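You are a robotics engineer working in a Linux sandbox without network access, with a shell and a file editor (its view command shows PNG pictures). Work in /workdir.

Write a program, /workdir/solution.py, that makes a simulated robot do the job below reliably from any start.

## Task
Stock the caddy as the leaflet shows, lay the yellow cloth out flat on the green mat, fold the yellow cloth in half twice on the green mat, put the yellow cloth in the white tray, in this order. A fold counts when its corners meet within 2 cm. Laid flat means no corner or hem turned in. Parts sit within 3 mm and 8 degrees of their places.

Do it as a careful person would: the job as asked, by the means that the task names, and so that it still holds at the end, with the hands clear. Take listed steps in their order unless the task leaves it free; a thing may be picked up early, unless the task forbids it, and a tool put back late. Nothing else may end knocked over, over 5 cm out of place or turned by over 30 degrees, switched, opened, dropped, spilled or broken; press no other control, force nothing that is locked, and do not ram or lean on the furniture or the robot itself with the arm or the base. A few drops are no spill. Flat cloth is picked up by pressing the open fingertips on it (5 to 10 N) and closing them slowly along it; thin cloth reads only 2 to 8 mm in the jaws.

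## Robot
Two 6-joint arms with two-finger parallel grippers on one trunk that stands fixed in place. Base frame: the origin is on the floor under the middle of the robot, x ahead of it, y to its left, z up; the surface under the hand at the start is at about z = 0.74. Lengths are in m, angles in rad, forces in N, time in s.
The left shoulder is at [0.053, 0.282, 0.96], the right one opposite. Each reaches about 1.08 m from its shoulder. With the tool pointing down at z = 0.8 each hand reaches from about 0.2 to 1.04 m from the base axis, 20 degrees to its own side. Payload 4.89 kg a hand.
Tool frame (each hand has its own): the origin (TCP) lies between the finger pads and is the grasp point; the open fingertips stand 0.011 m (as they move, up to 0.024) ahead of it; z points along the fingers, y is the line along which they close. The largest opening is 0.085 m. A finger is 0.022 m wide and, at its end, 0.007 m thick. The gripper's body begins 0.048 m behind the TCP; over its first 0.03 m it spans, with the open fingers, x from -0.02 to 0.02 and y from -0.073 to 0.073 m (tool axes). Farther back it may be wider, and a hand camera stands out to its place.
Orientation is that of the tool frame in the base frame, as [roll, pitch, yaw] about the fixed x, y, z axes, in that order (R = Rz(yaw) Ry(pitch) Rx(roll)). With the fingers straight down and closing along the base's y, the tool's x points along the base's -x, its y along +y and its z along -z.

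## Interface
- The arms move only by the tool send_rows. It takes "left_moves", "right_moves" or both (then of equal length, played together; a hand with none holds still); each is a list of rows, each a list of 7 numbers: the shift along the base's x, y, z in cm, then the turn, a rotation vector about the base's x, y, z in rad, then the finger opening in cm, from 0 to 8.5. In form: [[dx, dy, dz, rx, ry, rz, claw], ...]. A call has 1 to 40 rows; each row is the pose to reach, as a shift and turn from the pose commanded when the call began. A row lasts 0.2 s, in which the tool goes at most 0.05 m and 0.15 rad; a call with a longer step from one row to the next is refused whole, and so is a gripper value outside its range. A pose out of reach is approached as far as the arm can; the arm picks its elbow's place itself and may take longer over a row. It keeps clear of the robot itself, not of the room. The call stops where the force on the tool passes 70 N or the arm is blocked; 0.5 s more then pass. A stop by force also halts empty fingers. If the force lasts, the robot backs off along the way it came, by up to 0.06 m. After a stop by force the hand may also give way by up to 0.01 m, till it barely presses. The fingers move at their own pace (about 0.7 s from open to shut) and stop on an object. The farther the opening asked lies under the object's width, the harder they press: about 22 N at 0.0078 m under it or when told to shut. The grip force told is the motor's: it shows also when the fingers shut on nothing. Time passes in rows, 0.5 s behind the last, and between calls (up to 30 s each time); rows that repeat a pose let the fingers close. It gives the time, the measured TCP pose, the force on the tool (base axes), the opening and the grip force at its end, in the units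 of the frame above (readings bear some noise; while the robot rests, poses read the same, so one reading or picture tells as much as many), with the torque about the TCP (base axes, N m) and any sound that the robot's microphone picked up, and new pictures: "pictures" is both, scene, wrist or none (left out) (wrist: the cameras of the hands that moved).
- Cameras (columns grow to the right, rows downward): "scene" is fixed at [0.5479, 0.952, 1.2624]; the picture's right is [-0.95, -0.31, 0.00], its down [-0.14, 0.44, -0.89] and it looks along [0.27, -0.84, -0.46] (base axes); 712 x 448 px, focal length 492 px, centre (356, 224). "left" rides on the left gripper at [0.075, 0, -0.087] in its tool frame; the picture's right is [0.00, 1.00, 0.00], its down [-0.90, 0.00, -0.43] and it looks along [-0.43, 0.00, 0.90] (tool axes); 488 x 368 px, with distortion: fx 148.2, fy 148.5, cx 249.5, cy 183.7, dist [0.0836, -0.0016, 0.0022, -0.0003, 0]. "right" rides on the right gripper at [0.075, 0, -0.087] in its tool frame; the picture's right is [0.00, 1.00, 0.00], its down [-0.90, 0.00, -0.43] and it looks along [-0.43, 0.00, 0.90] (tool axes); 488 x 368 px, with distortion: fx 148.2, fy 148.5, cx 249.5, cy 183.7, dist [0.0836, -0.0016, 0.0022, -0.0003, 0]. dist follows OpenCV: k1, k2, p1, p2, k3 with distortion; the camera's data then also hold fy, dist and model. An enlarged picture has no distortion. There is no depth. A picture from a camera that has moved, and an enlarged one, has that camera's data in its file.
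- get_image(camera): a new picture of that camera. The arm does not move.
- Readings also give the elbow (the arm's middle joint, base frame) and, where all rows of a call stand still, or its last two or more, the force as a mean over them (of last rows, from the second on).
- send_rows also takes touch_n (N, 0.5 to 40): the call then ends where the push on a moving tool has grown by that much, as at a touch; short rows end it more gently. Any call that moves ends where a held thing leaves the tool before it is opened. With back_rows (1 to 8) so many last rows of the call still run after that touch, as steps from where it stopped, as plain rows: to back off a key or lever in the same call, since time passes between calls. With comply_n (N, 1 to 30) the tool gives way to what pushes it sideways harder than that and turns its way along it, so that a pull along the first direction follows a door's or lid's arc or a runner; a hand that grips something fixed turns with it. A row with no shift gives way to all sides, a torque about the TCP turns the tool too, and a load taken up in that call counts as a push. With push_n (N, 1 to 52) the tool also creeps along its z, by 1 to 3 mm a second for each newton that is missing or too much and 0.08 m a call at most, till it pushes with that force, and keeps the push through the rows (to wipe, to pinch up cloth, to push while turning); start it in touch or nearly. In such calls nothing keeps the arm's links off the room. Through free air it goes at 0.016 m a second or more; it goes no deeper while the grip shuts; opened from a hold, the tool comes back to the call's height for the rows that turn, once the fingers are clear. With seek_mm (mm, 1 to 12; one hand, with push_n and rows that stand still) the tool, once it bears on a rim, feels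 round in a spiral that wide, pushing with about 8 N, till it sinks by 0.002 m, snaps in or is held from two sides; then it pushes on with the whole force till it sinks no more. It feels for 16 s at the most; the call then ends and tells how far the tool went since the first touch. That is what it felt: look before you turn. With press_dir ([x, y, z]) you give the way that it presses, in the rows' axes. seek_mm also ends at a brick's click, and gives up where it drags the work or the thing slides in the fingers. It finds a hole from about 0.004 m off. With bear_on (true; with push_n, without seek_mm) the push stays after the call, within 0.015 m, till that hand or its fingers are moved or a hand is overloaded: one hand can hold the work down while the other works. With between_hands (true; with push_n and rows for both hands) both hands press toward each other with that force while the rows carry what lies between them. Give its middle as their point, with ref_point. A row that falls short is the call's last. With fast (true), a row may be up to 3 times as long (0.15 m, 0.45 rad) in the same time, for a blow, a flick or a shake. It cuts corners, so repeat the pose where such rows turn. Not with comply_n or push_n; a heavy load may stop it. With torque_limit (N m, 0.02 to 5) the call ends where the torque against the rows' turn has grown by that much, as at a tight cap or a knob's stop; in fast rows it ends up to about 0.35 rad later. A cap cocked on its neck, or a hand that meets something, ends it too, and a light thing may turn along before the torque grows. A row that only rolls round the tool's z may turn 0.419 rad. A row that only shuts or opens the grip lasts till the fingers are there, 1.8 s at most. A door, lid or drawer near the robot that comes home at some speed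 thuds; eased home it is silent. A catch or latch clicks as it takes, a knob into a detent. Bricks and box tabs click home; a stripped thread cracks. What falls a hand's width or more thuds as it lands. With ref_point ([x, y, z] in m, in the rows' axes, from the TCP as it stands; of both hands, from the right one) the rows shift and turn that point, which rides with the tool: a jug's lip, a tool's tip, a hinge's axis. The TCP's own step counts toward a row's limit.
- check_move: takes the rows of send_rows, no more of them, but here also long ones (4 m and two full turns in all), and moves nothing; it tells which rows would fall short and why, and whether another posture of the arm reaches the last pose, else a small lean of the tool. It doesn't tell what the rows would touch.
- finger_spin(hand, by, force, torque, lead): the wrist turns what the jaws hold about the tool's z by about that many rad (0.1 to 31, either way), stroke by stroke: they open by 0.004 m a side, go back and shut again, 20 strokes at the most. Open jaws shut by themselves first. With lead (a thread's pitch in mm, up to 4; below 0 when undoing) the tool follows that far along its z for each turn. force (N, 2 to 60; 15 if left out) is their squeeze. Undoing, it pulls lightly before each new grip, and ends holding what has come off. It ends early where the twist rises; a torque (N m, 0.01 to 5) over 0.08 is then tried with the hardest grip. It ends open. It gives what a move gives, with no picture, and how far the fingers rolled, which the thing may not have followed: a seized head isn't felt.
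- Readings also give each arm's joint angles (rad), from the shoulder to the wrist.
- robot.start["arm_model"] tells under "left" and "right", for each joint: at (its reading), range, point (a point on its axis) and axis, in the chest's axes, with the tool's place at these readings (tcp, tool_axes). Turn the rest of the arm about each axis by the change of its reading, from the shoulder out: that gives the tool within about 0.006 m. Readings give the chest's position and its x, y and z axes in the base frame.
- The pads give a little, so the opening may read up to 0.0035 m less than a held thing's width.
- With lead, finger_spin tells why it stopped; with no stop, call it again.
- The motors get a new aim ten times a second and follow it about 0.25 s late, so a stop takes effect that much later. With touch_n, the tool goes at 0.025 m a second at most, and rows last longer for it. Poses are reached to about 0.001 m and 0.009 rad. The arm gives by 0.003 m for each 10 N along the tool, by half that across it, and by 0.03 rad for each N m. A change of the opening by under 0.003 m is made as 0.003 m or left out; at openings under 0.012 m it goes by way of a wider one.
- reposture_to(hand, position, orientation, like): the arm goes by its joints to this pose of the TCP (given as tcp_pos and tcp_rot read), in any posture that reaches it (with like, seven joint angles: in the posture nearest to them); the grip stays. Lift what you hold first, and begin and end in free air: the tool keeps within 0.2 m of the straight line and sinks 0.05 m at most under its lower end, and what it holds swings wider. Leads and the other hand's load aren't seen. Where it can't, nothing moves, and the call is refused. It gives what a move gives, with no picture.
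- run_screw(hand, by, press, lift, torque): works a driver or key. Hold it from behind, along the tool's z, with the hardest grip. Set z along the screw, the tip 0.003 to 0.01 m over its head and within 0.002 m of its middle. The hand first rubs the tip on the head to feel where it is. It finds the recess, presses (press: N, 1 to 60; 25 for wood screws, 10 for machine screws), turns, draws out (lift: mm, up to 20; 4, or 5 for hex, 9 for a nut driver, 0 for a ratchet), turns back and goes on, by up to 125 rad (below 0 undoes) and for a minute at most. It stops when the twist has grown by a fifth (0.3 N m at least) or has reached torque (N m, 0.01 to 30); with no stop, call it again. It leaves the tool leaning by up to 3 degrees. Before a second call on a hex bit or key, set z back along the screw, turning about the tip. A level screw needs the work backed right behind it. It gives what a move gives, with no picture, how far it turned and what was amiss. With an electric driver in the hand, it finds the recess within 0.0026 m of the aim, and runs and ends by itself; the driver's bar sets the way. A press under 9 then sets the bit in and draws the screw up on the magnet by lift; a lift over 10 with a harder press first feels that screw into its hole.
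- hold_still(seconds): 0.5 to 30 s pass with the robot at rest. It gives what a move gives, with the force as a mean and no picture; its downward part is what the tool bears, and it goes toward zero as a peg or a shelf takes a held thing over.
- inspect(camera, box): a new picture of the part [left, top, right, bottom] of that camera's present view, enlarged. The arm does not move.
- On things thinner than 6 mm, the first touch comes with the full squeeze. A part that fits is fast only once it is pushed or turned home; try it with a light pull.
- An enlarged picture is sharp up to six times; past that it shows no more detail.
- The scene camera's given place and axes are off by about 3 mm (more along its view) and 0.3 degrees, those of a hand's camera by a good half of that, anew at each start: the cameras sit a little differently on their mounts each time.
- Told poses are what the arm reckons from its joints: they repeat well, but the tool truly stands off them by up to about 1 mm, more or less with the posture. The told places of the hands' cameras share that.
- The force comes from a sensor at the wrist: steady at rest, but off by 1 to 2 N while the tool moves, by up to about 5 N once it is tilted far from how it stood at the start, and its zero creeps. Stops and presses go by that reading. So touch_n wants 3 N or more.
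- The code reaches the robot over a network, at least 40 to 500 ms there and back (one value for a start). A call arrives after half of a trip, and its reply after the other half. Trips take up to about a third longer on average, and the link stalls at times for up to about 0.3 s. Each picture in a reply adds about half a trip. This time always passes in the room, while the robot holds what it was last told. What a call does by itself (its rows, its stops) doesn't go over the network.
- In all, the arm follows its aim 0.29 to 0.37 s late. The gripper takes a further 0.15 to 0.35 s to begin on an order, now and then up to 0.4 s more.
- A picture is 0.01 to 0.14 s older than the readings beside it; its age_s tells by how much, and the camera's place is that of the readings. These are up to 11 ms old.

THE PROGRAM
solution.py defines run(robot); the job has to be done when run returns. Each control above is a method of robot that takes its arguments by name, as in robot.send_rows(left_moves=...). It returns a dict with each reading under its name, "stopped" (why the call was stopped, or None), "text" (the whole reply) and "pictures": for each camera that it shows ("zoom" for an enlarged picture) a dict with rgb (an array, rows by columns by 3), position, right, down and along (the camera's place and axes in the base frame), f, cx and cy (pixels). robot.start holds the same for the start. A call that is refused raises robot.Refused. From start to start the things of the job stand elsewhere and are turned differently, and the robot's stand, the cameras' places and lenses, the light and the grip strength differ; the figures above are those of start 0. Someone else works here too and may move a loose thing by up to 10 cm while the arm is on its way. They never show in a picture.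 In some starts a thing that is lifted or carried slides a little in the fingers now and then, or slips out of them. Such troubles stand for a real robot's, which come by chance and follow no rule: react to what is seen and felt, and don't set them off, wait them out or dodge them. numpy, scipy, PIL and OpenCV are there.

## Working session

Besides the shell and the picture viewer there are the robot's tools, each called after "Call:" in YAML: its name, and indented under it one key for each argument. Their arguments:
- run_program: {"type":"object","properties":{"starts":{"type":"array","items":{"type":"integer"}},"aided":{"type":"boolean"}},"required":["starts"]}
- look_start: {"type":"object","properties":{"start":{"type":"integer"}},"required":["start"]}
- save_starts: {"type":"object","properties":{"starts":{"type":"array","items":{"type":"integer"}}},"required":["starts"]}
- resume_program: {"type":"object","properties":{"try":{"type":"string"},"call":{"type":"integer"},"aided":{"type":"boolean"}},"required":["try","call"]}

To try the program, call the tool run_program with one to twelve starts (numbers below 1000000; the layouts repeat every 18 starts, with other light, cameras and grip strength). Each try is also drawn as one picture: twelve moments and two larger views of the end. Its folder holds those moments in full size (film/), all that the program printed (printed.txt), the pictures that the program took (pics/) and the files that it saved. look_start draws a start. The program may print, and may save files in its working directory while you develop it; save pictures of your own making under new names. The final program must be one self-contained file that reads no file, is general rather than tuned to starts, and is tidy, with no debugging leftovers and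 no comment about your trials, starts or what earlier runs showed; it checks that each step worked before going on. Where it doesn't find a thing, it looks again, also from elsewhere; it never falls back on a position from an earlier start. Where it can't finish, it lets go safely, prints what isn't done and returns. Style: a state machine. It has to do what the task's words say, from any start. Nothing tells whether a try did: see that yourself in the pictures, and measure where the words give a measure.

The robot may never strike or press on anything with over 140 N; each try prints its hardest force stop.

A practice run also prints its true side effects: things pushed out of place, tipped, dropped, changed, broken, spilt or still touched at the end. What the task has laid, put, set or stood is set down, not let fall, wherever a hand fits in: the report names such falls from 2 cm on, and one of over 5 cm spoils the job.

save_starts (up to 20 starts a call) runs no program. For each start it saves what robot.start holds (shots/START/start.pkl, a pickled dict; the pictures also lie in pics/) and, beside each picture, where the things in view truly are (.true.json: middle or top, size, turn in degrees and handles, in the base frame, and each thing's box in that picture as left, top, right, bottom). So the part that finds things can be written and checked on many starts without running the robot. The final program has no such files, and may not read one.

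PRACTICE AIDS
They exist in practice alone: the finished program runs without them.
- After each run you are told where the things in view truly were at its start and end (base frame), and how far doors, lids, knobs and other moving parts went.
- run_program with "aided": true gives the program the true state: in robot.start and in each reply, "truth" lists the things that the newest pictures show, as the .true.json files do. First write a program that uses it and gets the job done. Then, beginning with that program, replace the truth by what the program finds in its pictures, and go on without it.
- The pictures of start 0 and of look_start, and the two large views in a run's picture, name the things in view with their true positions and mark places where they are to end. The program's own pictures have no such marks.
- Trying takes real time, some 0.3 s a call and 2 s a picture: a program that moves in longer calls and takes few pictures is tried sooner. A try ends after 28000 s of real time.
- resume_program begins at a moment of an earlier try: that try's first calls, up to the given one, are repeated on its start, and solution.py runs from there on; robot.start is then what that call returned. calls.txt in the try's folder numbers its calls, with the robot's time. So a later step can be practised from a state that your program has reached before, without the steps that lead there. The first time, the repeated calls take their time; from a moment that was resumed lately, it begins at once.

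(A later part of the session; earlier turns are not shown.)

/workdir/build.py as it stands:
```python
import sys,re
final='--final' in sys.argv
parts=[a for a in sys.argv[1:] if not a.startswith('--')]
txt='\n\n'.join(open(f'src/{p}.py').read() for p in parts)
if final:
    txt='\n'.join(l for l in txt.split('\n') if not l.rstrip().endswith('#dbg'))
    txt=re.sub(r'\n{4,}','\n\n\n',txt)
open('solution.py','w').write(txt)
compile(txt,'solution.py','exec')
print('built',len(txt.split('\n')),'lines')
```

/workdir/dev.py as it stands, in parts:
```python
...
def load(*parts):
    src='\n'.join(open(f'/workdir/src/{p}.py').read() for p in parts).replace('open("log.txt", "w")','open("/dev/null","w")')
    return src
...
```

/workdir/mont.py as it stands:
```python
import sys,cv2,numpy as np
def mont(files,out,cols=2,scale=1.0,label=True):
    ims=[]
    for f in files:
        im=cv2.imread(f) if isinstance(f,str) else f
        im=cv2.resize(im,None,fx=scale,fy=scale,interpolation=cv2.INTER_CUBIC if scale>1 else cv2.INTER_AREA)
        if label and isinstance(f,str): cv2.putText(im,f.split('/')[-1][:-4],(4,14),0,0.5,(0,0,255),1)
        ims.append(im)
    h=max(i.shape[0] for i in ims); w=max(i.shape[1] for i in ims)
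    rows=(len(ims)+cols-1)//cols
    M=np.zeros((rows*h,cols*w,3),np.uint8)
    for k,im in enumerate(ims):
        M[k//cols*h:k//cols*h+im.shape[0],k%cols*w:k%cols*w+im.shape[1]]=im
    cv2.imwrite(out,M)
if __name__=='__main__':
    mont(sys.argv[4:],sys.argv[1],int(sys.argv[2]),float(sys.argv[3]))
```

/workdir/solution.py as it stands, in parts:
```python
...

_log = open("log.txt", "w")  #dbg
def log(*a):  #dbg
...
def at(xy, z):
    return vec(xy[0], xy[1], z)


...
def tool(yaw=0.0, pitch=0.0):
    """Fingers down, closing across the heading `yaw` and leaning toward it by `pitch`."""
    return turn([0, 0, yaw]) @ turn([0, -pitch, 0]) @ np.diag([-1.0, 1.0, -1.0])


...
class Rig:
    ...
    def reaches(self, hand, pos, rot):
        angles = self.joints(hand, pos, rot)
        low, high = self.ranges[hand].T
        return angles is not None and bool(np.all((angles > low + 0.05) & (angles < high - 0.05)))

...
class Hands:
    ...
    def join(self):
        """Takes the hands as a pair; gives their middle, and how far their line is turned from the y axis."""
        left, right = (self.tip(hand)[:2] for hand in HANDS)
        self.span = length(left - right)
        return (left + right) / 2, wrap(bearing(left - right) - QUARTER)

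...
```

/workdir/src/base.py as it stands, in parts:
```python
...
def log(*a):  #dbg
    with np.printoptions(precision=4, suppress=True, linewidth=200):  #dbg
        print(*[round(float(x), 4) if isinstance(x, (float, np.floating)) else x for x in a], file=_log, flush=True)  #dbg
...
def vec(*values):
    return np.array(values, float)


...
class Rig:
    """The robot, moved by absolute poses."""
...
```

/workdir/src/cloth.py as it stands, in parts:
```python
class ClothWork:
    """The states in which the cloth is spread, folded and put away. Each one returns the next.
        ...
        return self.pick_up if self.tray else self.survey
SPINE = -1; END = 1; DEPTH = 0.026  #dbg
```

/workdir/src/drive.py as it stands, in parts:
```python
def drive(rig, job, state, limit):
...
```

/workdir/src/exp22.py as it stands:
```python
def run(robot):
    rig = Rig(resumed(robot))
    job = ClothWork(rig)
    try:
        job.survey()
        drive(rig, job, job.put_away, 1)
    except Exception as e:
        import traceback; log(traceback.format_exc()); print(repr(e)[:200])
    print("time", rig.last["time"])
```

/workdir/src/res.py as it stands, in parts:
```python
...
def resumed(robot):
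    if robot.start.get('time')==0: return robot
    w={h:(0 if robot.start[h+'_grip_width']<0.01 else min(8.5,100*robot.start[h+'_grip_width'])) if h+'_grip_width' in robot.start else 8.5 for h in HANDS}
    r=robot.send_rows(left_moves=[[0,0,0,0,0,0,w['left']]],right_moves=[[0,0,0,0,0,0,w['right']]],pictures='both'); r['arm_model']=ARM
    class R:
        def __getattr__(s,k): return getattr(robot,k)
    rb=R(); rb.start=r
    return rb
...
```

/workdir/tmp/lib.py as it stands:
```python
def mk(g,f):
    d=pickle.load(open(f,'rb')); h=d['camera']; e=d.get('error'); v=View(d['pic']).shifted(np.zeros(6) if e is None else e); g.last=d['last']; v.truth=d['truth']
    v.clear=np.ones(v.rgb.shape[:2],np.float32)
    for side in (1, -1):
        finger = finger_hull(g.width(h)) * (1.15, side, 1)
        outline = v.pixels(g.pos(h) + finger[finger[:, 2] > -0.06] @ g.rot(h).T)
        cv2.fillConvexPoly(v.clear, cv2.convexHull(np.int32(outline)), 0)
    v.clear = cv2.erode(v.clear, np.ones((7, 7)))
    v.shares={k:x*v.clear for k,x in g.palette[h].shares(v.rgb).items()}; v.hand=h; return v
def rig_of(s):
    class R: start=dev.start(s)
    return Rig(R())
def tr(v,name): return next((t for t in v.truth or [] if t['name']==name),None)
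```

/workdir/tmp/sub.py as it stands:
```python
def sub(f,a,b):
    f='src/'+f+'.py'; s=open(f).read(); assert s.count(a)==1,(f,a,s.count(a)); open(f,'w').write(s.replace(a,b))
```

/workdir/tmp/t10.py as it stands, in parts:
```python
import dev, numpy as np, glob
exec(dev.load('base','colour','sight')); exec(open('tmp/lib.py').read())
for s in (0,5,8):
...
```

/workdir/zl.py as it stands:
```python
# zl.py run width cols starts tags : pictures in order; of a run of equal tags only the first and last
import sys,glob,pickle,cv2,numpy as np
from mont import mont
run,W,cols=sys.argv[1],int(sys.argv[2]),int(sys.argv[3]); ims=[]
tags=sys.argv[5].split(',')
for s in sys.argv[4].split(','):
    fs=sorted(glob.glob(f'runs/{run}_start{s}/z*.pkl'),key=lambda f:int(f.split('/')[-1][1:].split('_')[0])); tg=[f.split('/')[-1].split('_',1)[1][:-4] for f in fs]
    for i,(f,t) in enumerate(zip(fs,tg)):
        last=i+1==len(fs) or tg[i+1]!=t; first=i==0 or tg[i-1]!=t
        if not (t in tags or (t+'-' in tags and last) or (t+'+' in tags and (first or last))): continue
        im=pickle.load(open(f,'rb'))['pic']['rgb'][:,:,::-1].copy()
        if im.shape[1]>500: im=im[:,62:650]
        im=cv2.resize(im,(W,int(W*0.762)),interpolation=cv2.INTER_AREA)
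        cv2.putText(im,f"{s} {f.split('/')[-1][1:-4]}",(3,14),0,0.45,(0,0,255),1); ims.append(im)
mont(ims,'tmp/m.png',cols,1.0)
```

View /workdir/tmp/m.png

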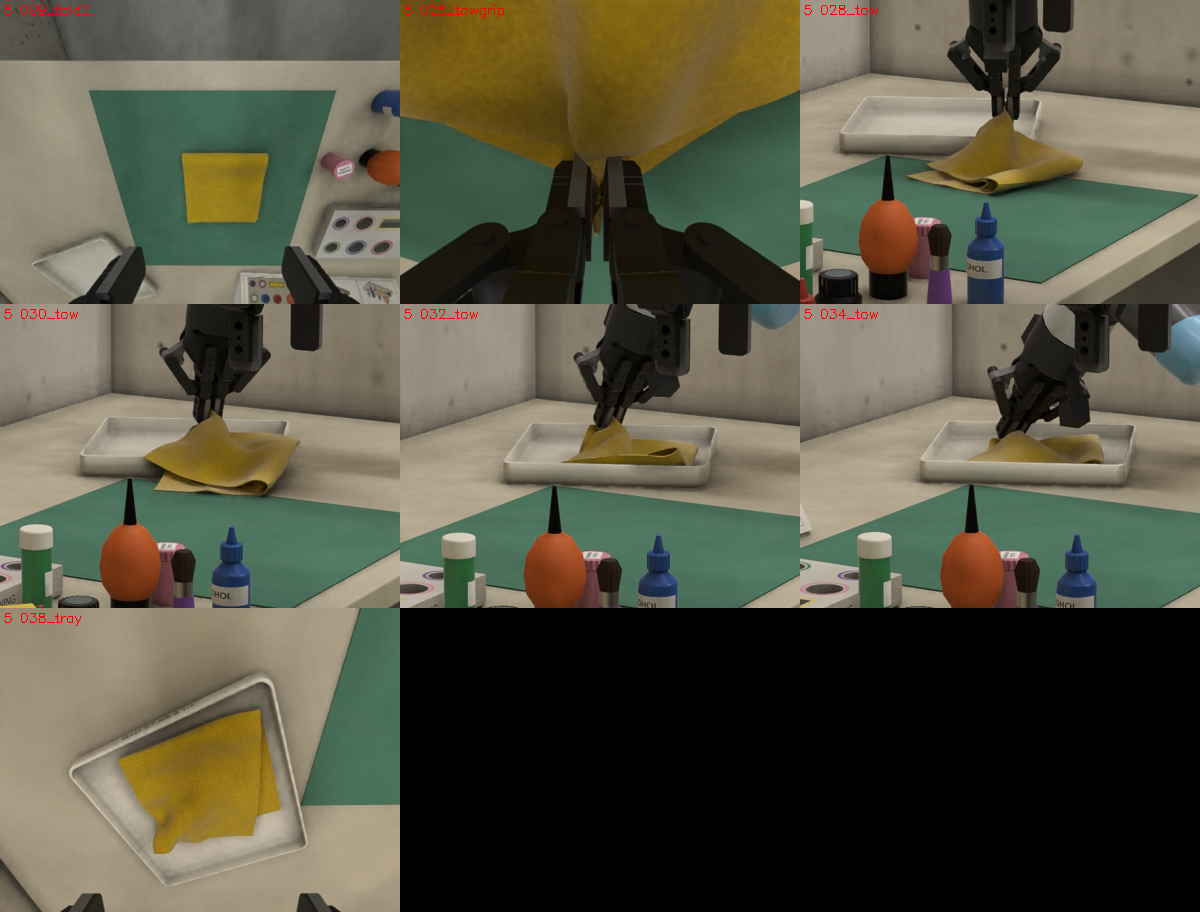

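```bash
cd /workdir; grep -E "BENCH|TRAY|STATE" runs/034_start5/log.txt | cut -c1-120; python3 - <<'E'
import sys; sys.path.insert(0,'tmp')
from sub import sub
sub('cloth',"END = 1;","END = -1;")
open('src/exp22.py','w').write('''def run(robot):
    rig = Rig(resumed(robot))
    job = ClothWork(rig)
    try:
        job.mat, job.edge = vec(0.87, -0.07), 0.645
        drive(rig, job, job.put_away, 1)
    except Exception as e:
        import traceback; log(traceback.format_exc()); print(repr(e)[:200])
    print("time", rig.last["time"])
''')
E
python3 build.py base colour items sight hands cloth res drive exp22
```

```text
BENCH [ 0.8665 -0.0685] 0.641 {'name': 'green mat', 'top': [0.87, -0.07, 0.742], 'size': [0.37, 0.38], 'yaw': -90.0}
TRAY 0.9505 [ 1.087  -0.3658] 0.3946 {'name': 'white tray', 'top': [1.092, -0.367, 0.744], 'size': [0.21, 0.21], 'yaw': 
STATE put_away 278.4
TRAY 0.9775 [ 1.088  -0.3667] 0.3946 {'name': 'white tray', 'top': [1.092, -0.367, 0.744], 'size': [0.21, 0.21], 'yaw': 
TRAY 0.9828 [ 1.0509 -0.3811] 0.4146 {'name': 'white tray', 'top': [1.054, -0.381, 0.744], 'size': [0.21, 0.21], 'yaw': 
STATE check_tray 330.1
INTRAY -0.0126 0.0233
built 1244 lines
```

Call:
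resume_program:
  try: "032_start5"
  call: 152
  aided: true

```text
start 5: the program ran to its end; ended at 325 s after 34 calls; force stops 0; side effects: none; picture: runs/035_start5/film.png
truly, at the start (base frame, m): air blower middle [0.781, 0.209, 0.802], turned -16.0 degrees; acetone dropper middle [0.707, 0.46, 0.785], turned -130.0 degrees; alcohol dropper middle [0.695, 0.191, 0.785], turned 140.0 degrees; swab tube middle [0.823, 0.289, 0.787], turned 0.0 degrees; inspection loupe middle [0.771, 0.308, 0.763], turned -100.0 degrees; lens tissue pack middle [0.785, 0.409, 0.771], turned 47.0 degrees; finger cot tub middle [0.786, 0.14, 0.765], turned -67.0 degrees; lens brush middle [0.689, 0.284, 0.786], turned -109.0 degrees; yellow cloth middle [0.771, -0.395, 0.758], its own corners [[0.725, -0.301, 0.741], [0.796, -0.323, 0.744], [0.807, -0.346, 0.767], [0.696, -0.52, 0.741]], 31% lying open; green mat top [0.87, -0.07, 0.742], turned -90.0 degrees; white tray top [1.092, -0.367, 0.744], turned -68.0 degrees
truly, at the end (base frame, m): air blower middle [0.781, 0.209, 0.802], turned -16.0 degrees; acetone dropper middle [0.707, 0.46, 0.785], turned -130.0 degrees; alcohol dropper middle [0.695, 0.191, 0.785], turned 140.0 degrees; swab tube middle [0.823, 0.289, 0.787], turned 0.0 degrees; inspection loupe middle [0.771, 0.308, 0.763], turned -100.0 degrees; lens tissue pack middle [0.785, 0.409, 0.771], turned 47.0 degrees; finger cot tub middle [0.786, 0.14, 0.765], turned -67.0 degrees; lens brush middle [0.689, 0.284, 0.786], turned -109.0 degrees; yellow cloth middle [1.044, -0.372, 0.75], its own corners [[0.983, -0.299, 0.761], [0.989, -0.298, 0.761], [0.983, -0.305, 0.757], [0.981, -0.299, 0.76]], 26% lying open; green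 mat top [0.87, -0.07, 0.742], turned -90.0 degrees; white tray top [1.043, -0.391, 0.744], turned -73.0 degrees
time 325.3
```

```bash
cd /workdir; grep RES runs/035_start5/log.txt | cut -c1-220; grep -E "TOW|INTRAY" runs/035_start5/log.txt; python3 zl.py 035 400 3 5 towgrip,tow,tray
```

```text
RES fold2 [3, 4, 6, 9, 10, 12] [[0.918, 0.021, 0.745], [0.918, 0.022, 0.748], [0.91, 0.026, 0.749], [0.92, 0.024, 0.743]] 0.24 0.761
RES grip [4, 5, 8, 9, 9, 12] [[0.914, 0.021, 0.745], [0.915, 0.017, 0.748], [0.907, 0.02, 0.749], [0.916, 0.024, 0.743]] 0.24 0.777
RES tow [4, 7, 11, 12, 14, 17] [[0.842, -0.156, 0.745], [0.848, -0.158, 0.748], [0.844, -0.169, 0.749], [0.839, -0.154, 0.743]] 0.23 0.813
RES tow [4, 7, 11, 12, 16, 19] [[0.898, -0.237, 0.745], [0.904, -0.239, 0.748], [0.904, -0.251, 0.75], [0.895, -0.236, 0.743]] 0.23 0.815
RES tow [4, 9, 9, 12, 13, 15] [[0.963, -0.283, 0.784], [0.97, -0.288, 0.788], [0.965, -0.295, 0.784], [0.96, -0.281, 0.783]] 0.22 0.801
RES tow [2, 6, 7, 8, 8, 10] [[0.984, -0.295, 0.761], [0.99, -0.294, 0.761], [0.985, -0.302, 0.757], [0.982, -0.296, 0.76]] 0.24 0.78
RES tray [2, 6, 7, 7, 8, 10] [[0.983, -0.299, 0.761], [0.989, -0.298, 0.761], [0.983, -0.305, 0.757], [0.981, -0.299, 0.76]] 0.26 0.776
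TOW -32.7042 0.6
TOWGRIP 0.0079
INTRAY -0.0053 0.0212
```

View /workdir/tmp/m.png

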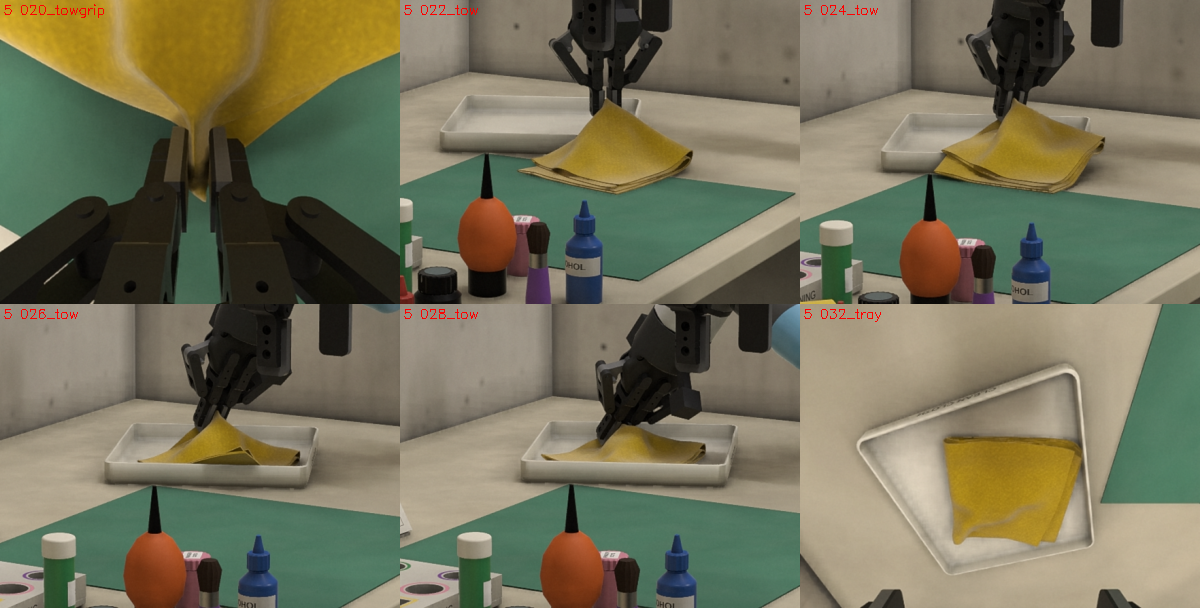

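```bash
cd /workdir && python3 - <<'E'
import pickle,glob
for f in sorted(glob.glob('runs/035_start5/z*.pkl')):
    d=pickle.load(open(f,'rb')); t=[t for t in d['truth'] if t['name']=='white tray']
    print(f[-20:], t and (t[0]['top'],t[0]['yaw']), d['last']['right_tcp_pos'], d['last']['right_tcp_rot'])
E
grep '^  #' runs/035_start5/log.txt | tail -16 | cut -c1-150
```

```text
tart5/z003_fold2.pkl ([1.092, -0.367, 0.744], -68.0) [0.5497, -0.4003, 1.0238] [3.14, 0.002, -3.138]
t5/z006_findtray.pkl ([1.092, -0.367, 0.744], -68.0) [0.9419, -0.3998, 1.0217] [3.14, 0.34, -3.142]
t5/z012_findtray.pkl ([1.053, -0.381, 0.744], -67.0) [0.9899, -0.3675, 1.0228] [3.138, 0.344, 3.138]
rt5/z020_towgrip.pkl ([1.053, -0.381, 0.744], -67.0) [0.7876, -0.1037, 0.7684] [-3.142, 0.0, 0.796]
_start5/z022_tow.pkl ([1.053, -0.381, 0.744], -67.0) [0.9311, -0.3053, 0.8076] [-3.133, -0.001, 2.3]
_start5/z024_tow.pkl ([1.053, -0.381, 0.744], -67.0) [1.0149, -0.3623, 0.8106] [3.025, 0.145, 2.503]
_start5/z026_tow.pkl ([1.053, -0.381, 0.744], -67.0) [1.0656, -0.3975, 0.7977] [2.892, 0.337, 2.512]
_start5/z028_tow.pkl ([1.053, -0.381, 0.744], -67.0) [1.0956, -0.4192, 0.7715] [2.784, 0.49, 2.465]
start5/z032_tray.pkl ([1.043, -0.391, 0.744], -73.0) [0.9517, -0.3811, 0.9728] [3.14, 0.351, -3.14]
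  #18 t=303.5 r:[0.7876, -0.1037, 0.7684] F[2.1, -2.1, 8.3] w0.0079 g20.3
  #19 t=304.6 r:[0.7876, -0.1037, 0.7684] F[1.9, -2.3, 9.8] w0.0079 g19.6
  #20 zoom right towgrip
  #21 t=310.5 r:[0.9311, -0.3053, 0.8076] F[-0.5, 0.0, 0.2] w0.0073 g16.2
  #22 zoom scene tow
  #23 t=313.2 r:[1.0149, -0.3623, 0.8106] F[0.1, 0.8, 0.6] w0.0069 g15.7
  #24 zoom scene tow
  #25 t=315.4 r:[1.0656, -0.3975, 0.7977] F[0.0, 0.3, 0.6] w0.0069 g15.8
  #26 zoom scene tow
  #27 t=317.1 r:[1.0956, -0.4192, 0.7715] F[0.0, 1.6, 3.3] w0.0073 g16.3
  #28 zoom scene tow
  #29 t=318.9 r:[1.0957, -0.4198, 0.7744] F[0.1, 1.1, 5.6] w0.0505 g0.4
  #30 t=320.3 r:[1.073, -0.4194, 0.8653] F[0.6, 1.7, 1.0] w0.0502 g0.1
  #31 t=322.2 r:[0.9517, -0.3811, 0.9728] F[0.2, 0.6, -0.3] w0.0851 g0.1
  #32 zoom right tray
  #33 t=325.3 r:[0.5501, -0.4004, 1.0231] F[0.3, -0.5, 0.1] w0.0851 g0.0
```

```bash
cd /workdir && python3 - <<'E'
import cv2,os
print(os.listdir('runs/035_start5/film'))
im=cv2.imread('runs/035_start5/film.png'); print(im.shape)
cv2.imwrite('tmp/m.png', im[int(im.shape[0]*0.55):])
E
```

```text
['06_302s.png', '02_269s.png', '10_325s.png', '08_319s.png', '07_302s.png', '04_285s.png', '00_268s.png', '05_285s.png', '11_325s.png', '01_268s.png', '09_319s.png', '03_269s.png']
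(1000, 1280, 3)
```

View /workdir/tmp/m.png

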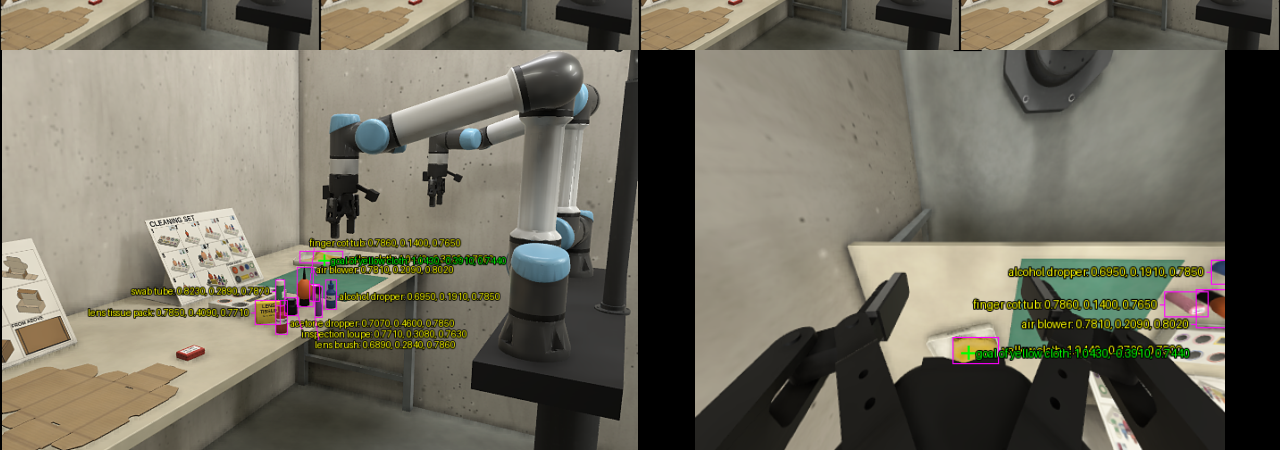

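```bash
cd /workdir && cat dev.py; python3 - <<'E'
import sys; sys.path.insert(0,'.')
import dev,pickle
exec(open('solution.py').read().replace('_log = open("log.txt", "w")','_log=sys.stdout'))
exec(open('tmp/lib.py').read())
g=rig_of(0)
print(g.shoulder)
for spot in ((0.70,0.06),(0.75,0.06),(0.74,-0.04),(0.79,-0.04),(0.79,0.06),(0.7,0.6),(0.79,0.6)):
    for p,z in ((-0.85,0.755),(0.75,0.775)):
        print(spot,p,''.join('#' if g.reaches('left',at(spot,z)-0.012*tool(y,p)[:,2],tool(y,p)) and g.reaches('left',at(spot,z+0.1)-0.012*tool(y,p)[:,2],tool(y,p)) else '.' for y in np.arange(-3,3.01,0.2)))
import json
for s in range(18):
    t=json.load(open(f'shots/{s}/pics/000_scene.true.json')) if 0 else None
E
ls shots/0 shots/0/pics 2>/dev/null | head -20; grep -h "TRUTH" runs/030_start13/log.txt | cut -c1-400
```

```text
import pickle,glob,json,sys,numpy as np,cv2
from mont import mont
def load(*parts):
    src='\n'.join(open(f'/workdir/src/{p}.py').read() for p in parts).replace('open("log.txt", "w")','open("/dev/null","w")')
    return src
def start(s): return pickle.load(open(f'/workdir/shots/{s}/start.pkl','rb'))
def things(s):
    out={}
    for f in sorted(glob.glob(f'/workdir/shots/{s}/pics/*.true.json')):
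        d=json.load(open(f))
        for t in (d if isinstance(d,list) else d['things']): out.setdefault(t['name'],{}).update(t)
    return out
{'left': array([0.06  , 0.42  , 0.9601]), 'right': array([ 0.06  , -0.42  ,  0.9601])}
(0.7, 0.06) -0.85 #########........############.#
(0.7, 0.06) 0.75 .#########################.....
(0.75, 0.06) -0.85 ########..........###########.#
(0.75, 0.06) 0.75 ..######################.......
(0.74, -0.04) -0.85 ######.............#########..#
(0.74, -0.04) 0.75 ...###################.........
(0.79, -0.04) -0.85 ######..............########..#
(0.79, -0.04) 0.75 ....#################..........
(0.79, 0.06) -0.85 #######............##########..
(0.79, 0.06) 0.75 ....###################........
(0.7, 0.6) -0.85 #..############################
(0.7, 0.6) 0.75 #..############################
(0.79, 0.6) -0.85 #..#########.........##########
(0.79, 0.6) 0.75 .....########################..
shots/0:
pics
start.pkl

shots/0/pics:
000_left.json
000_left.png
000_left.true.json
000_right.json
000_right.png
000_right.true.json
000_scene.json
000_scene.png
000_scene.true.json
TRUTH {'name': 'air blower', 'centre': [0.838, 0.299, 0.768], 'size': [0.052, 0.052, 0.125], 'yaw': -127.0, 'tilt': 81, 'foot_top_z': [0.726, 0.81]}
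TRUTH {'name': 'air blower', 'centre': [0.837, 0.294, 0.767], 'size': [0.052, 0.052, 0.125], 'yaw': -119.0, 'tilt': 81, 'foot_top_z': [0.723, 0.811]}
```

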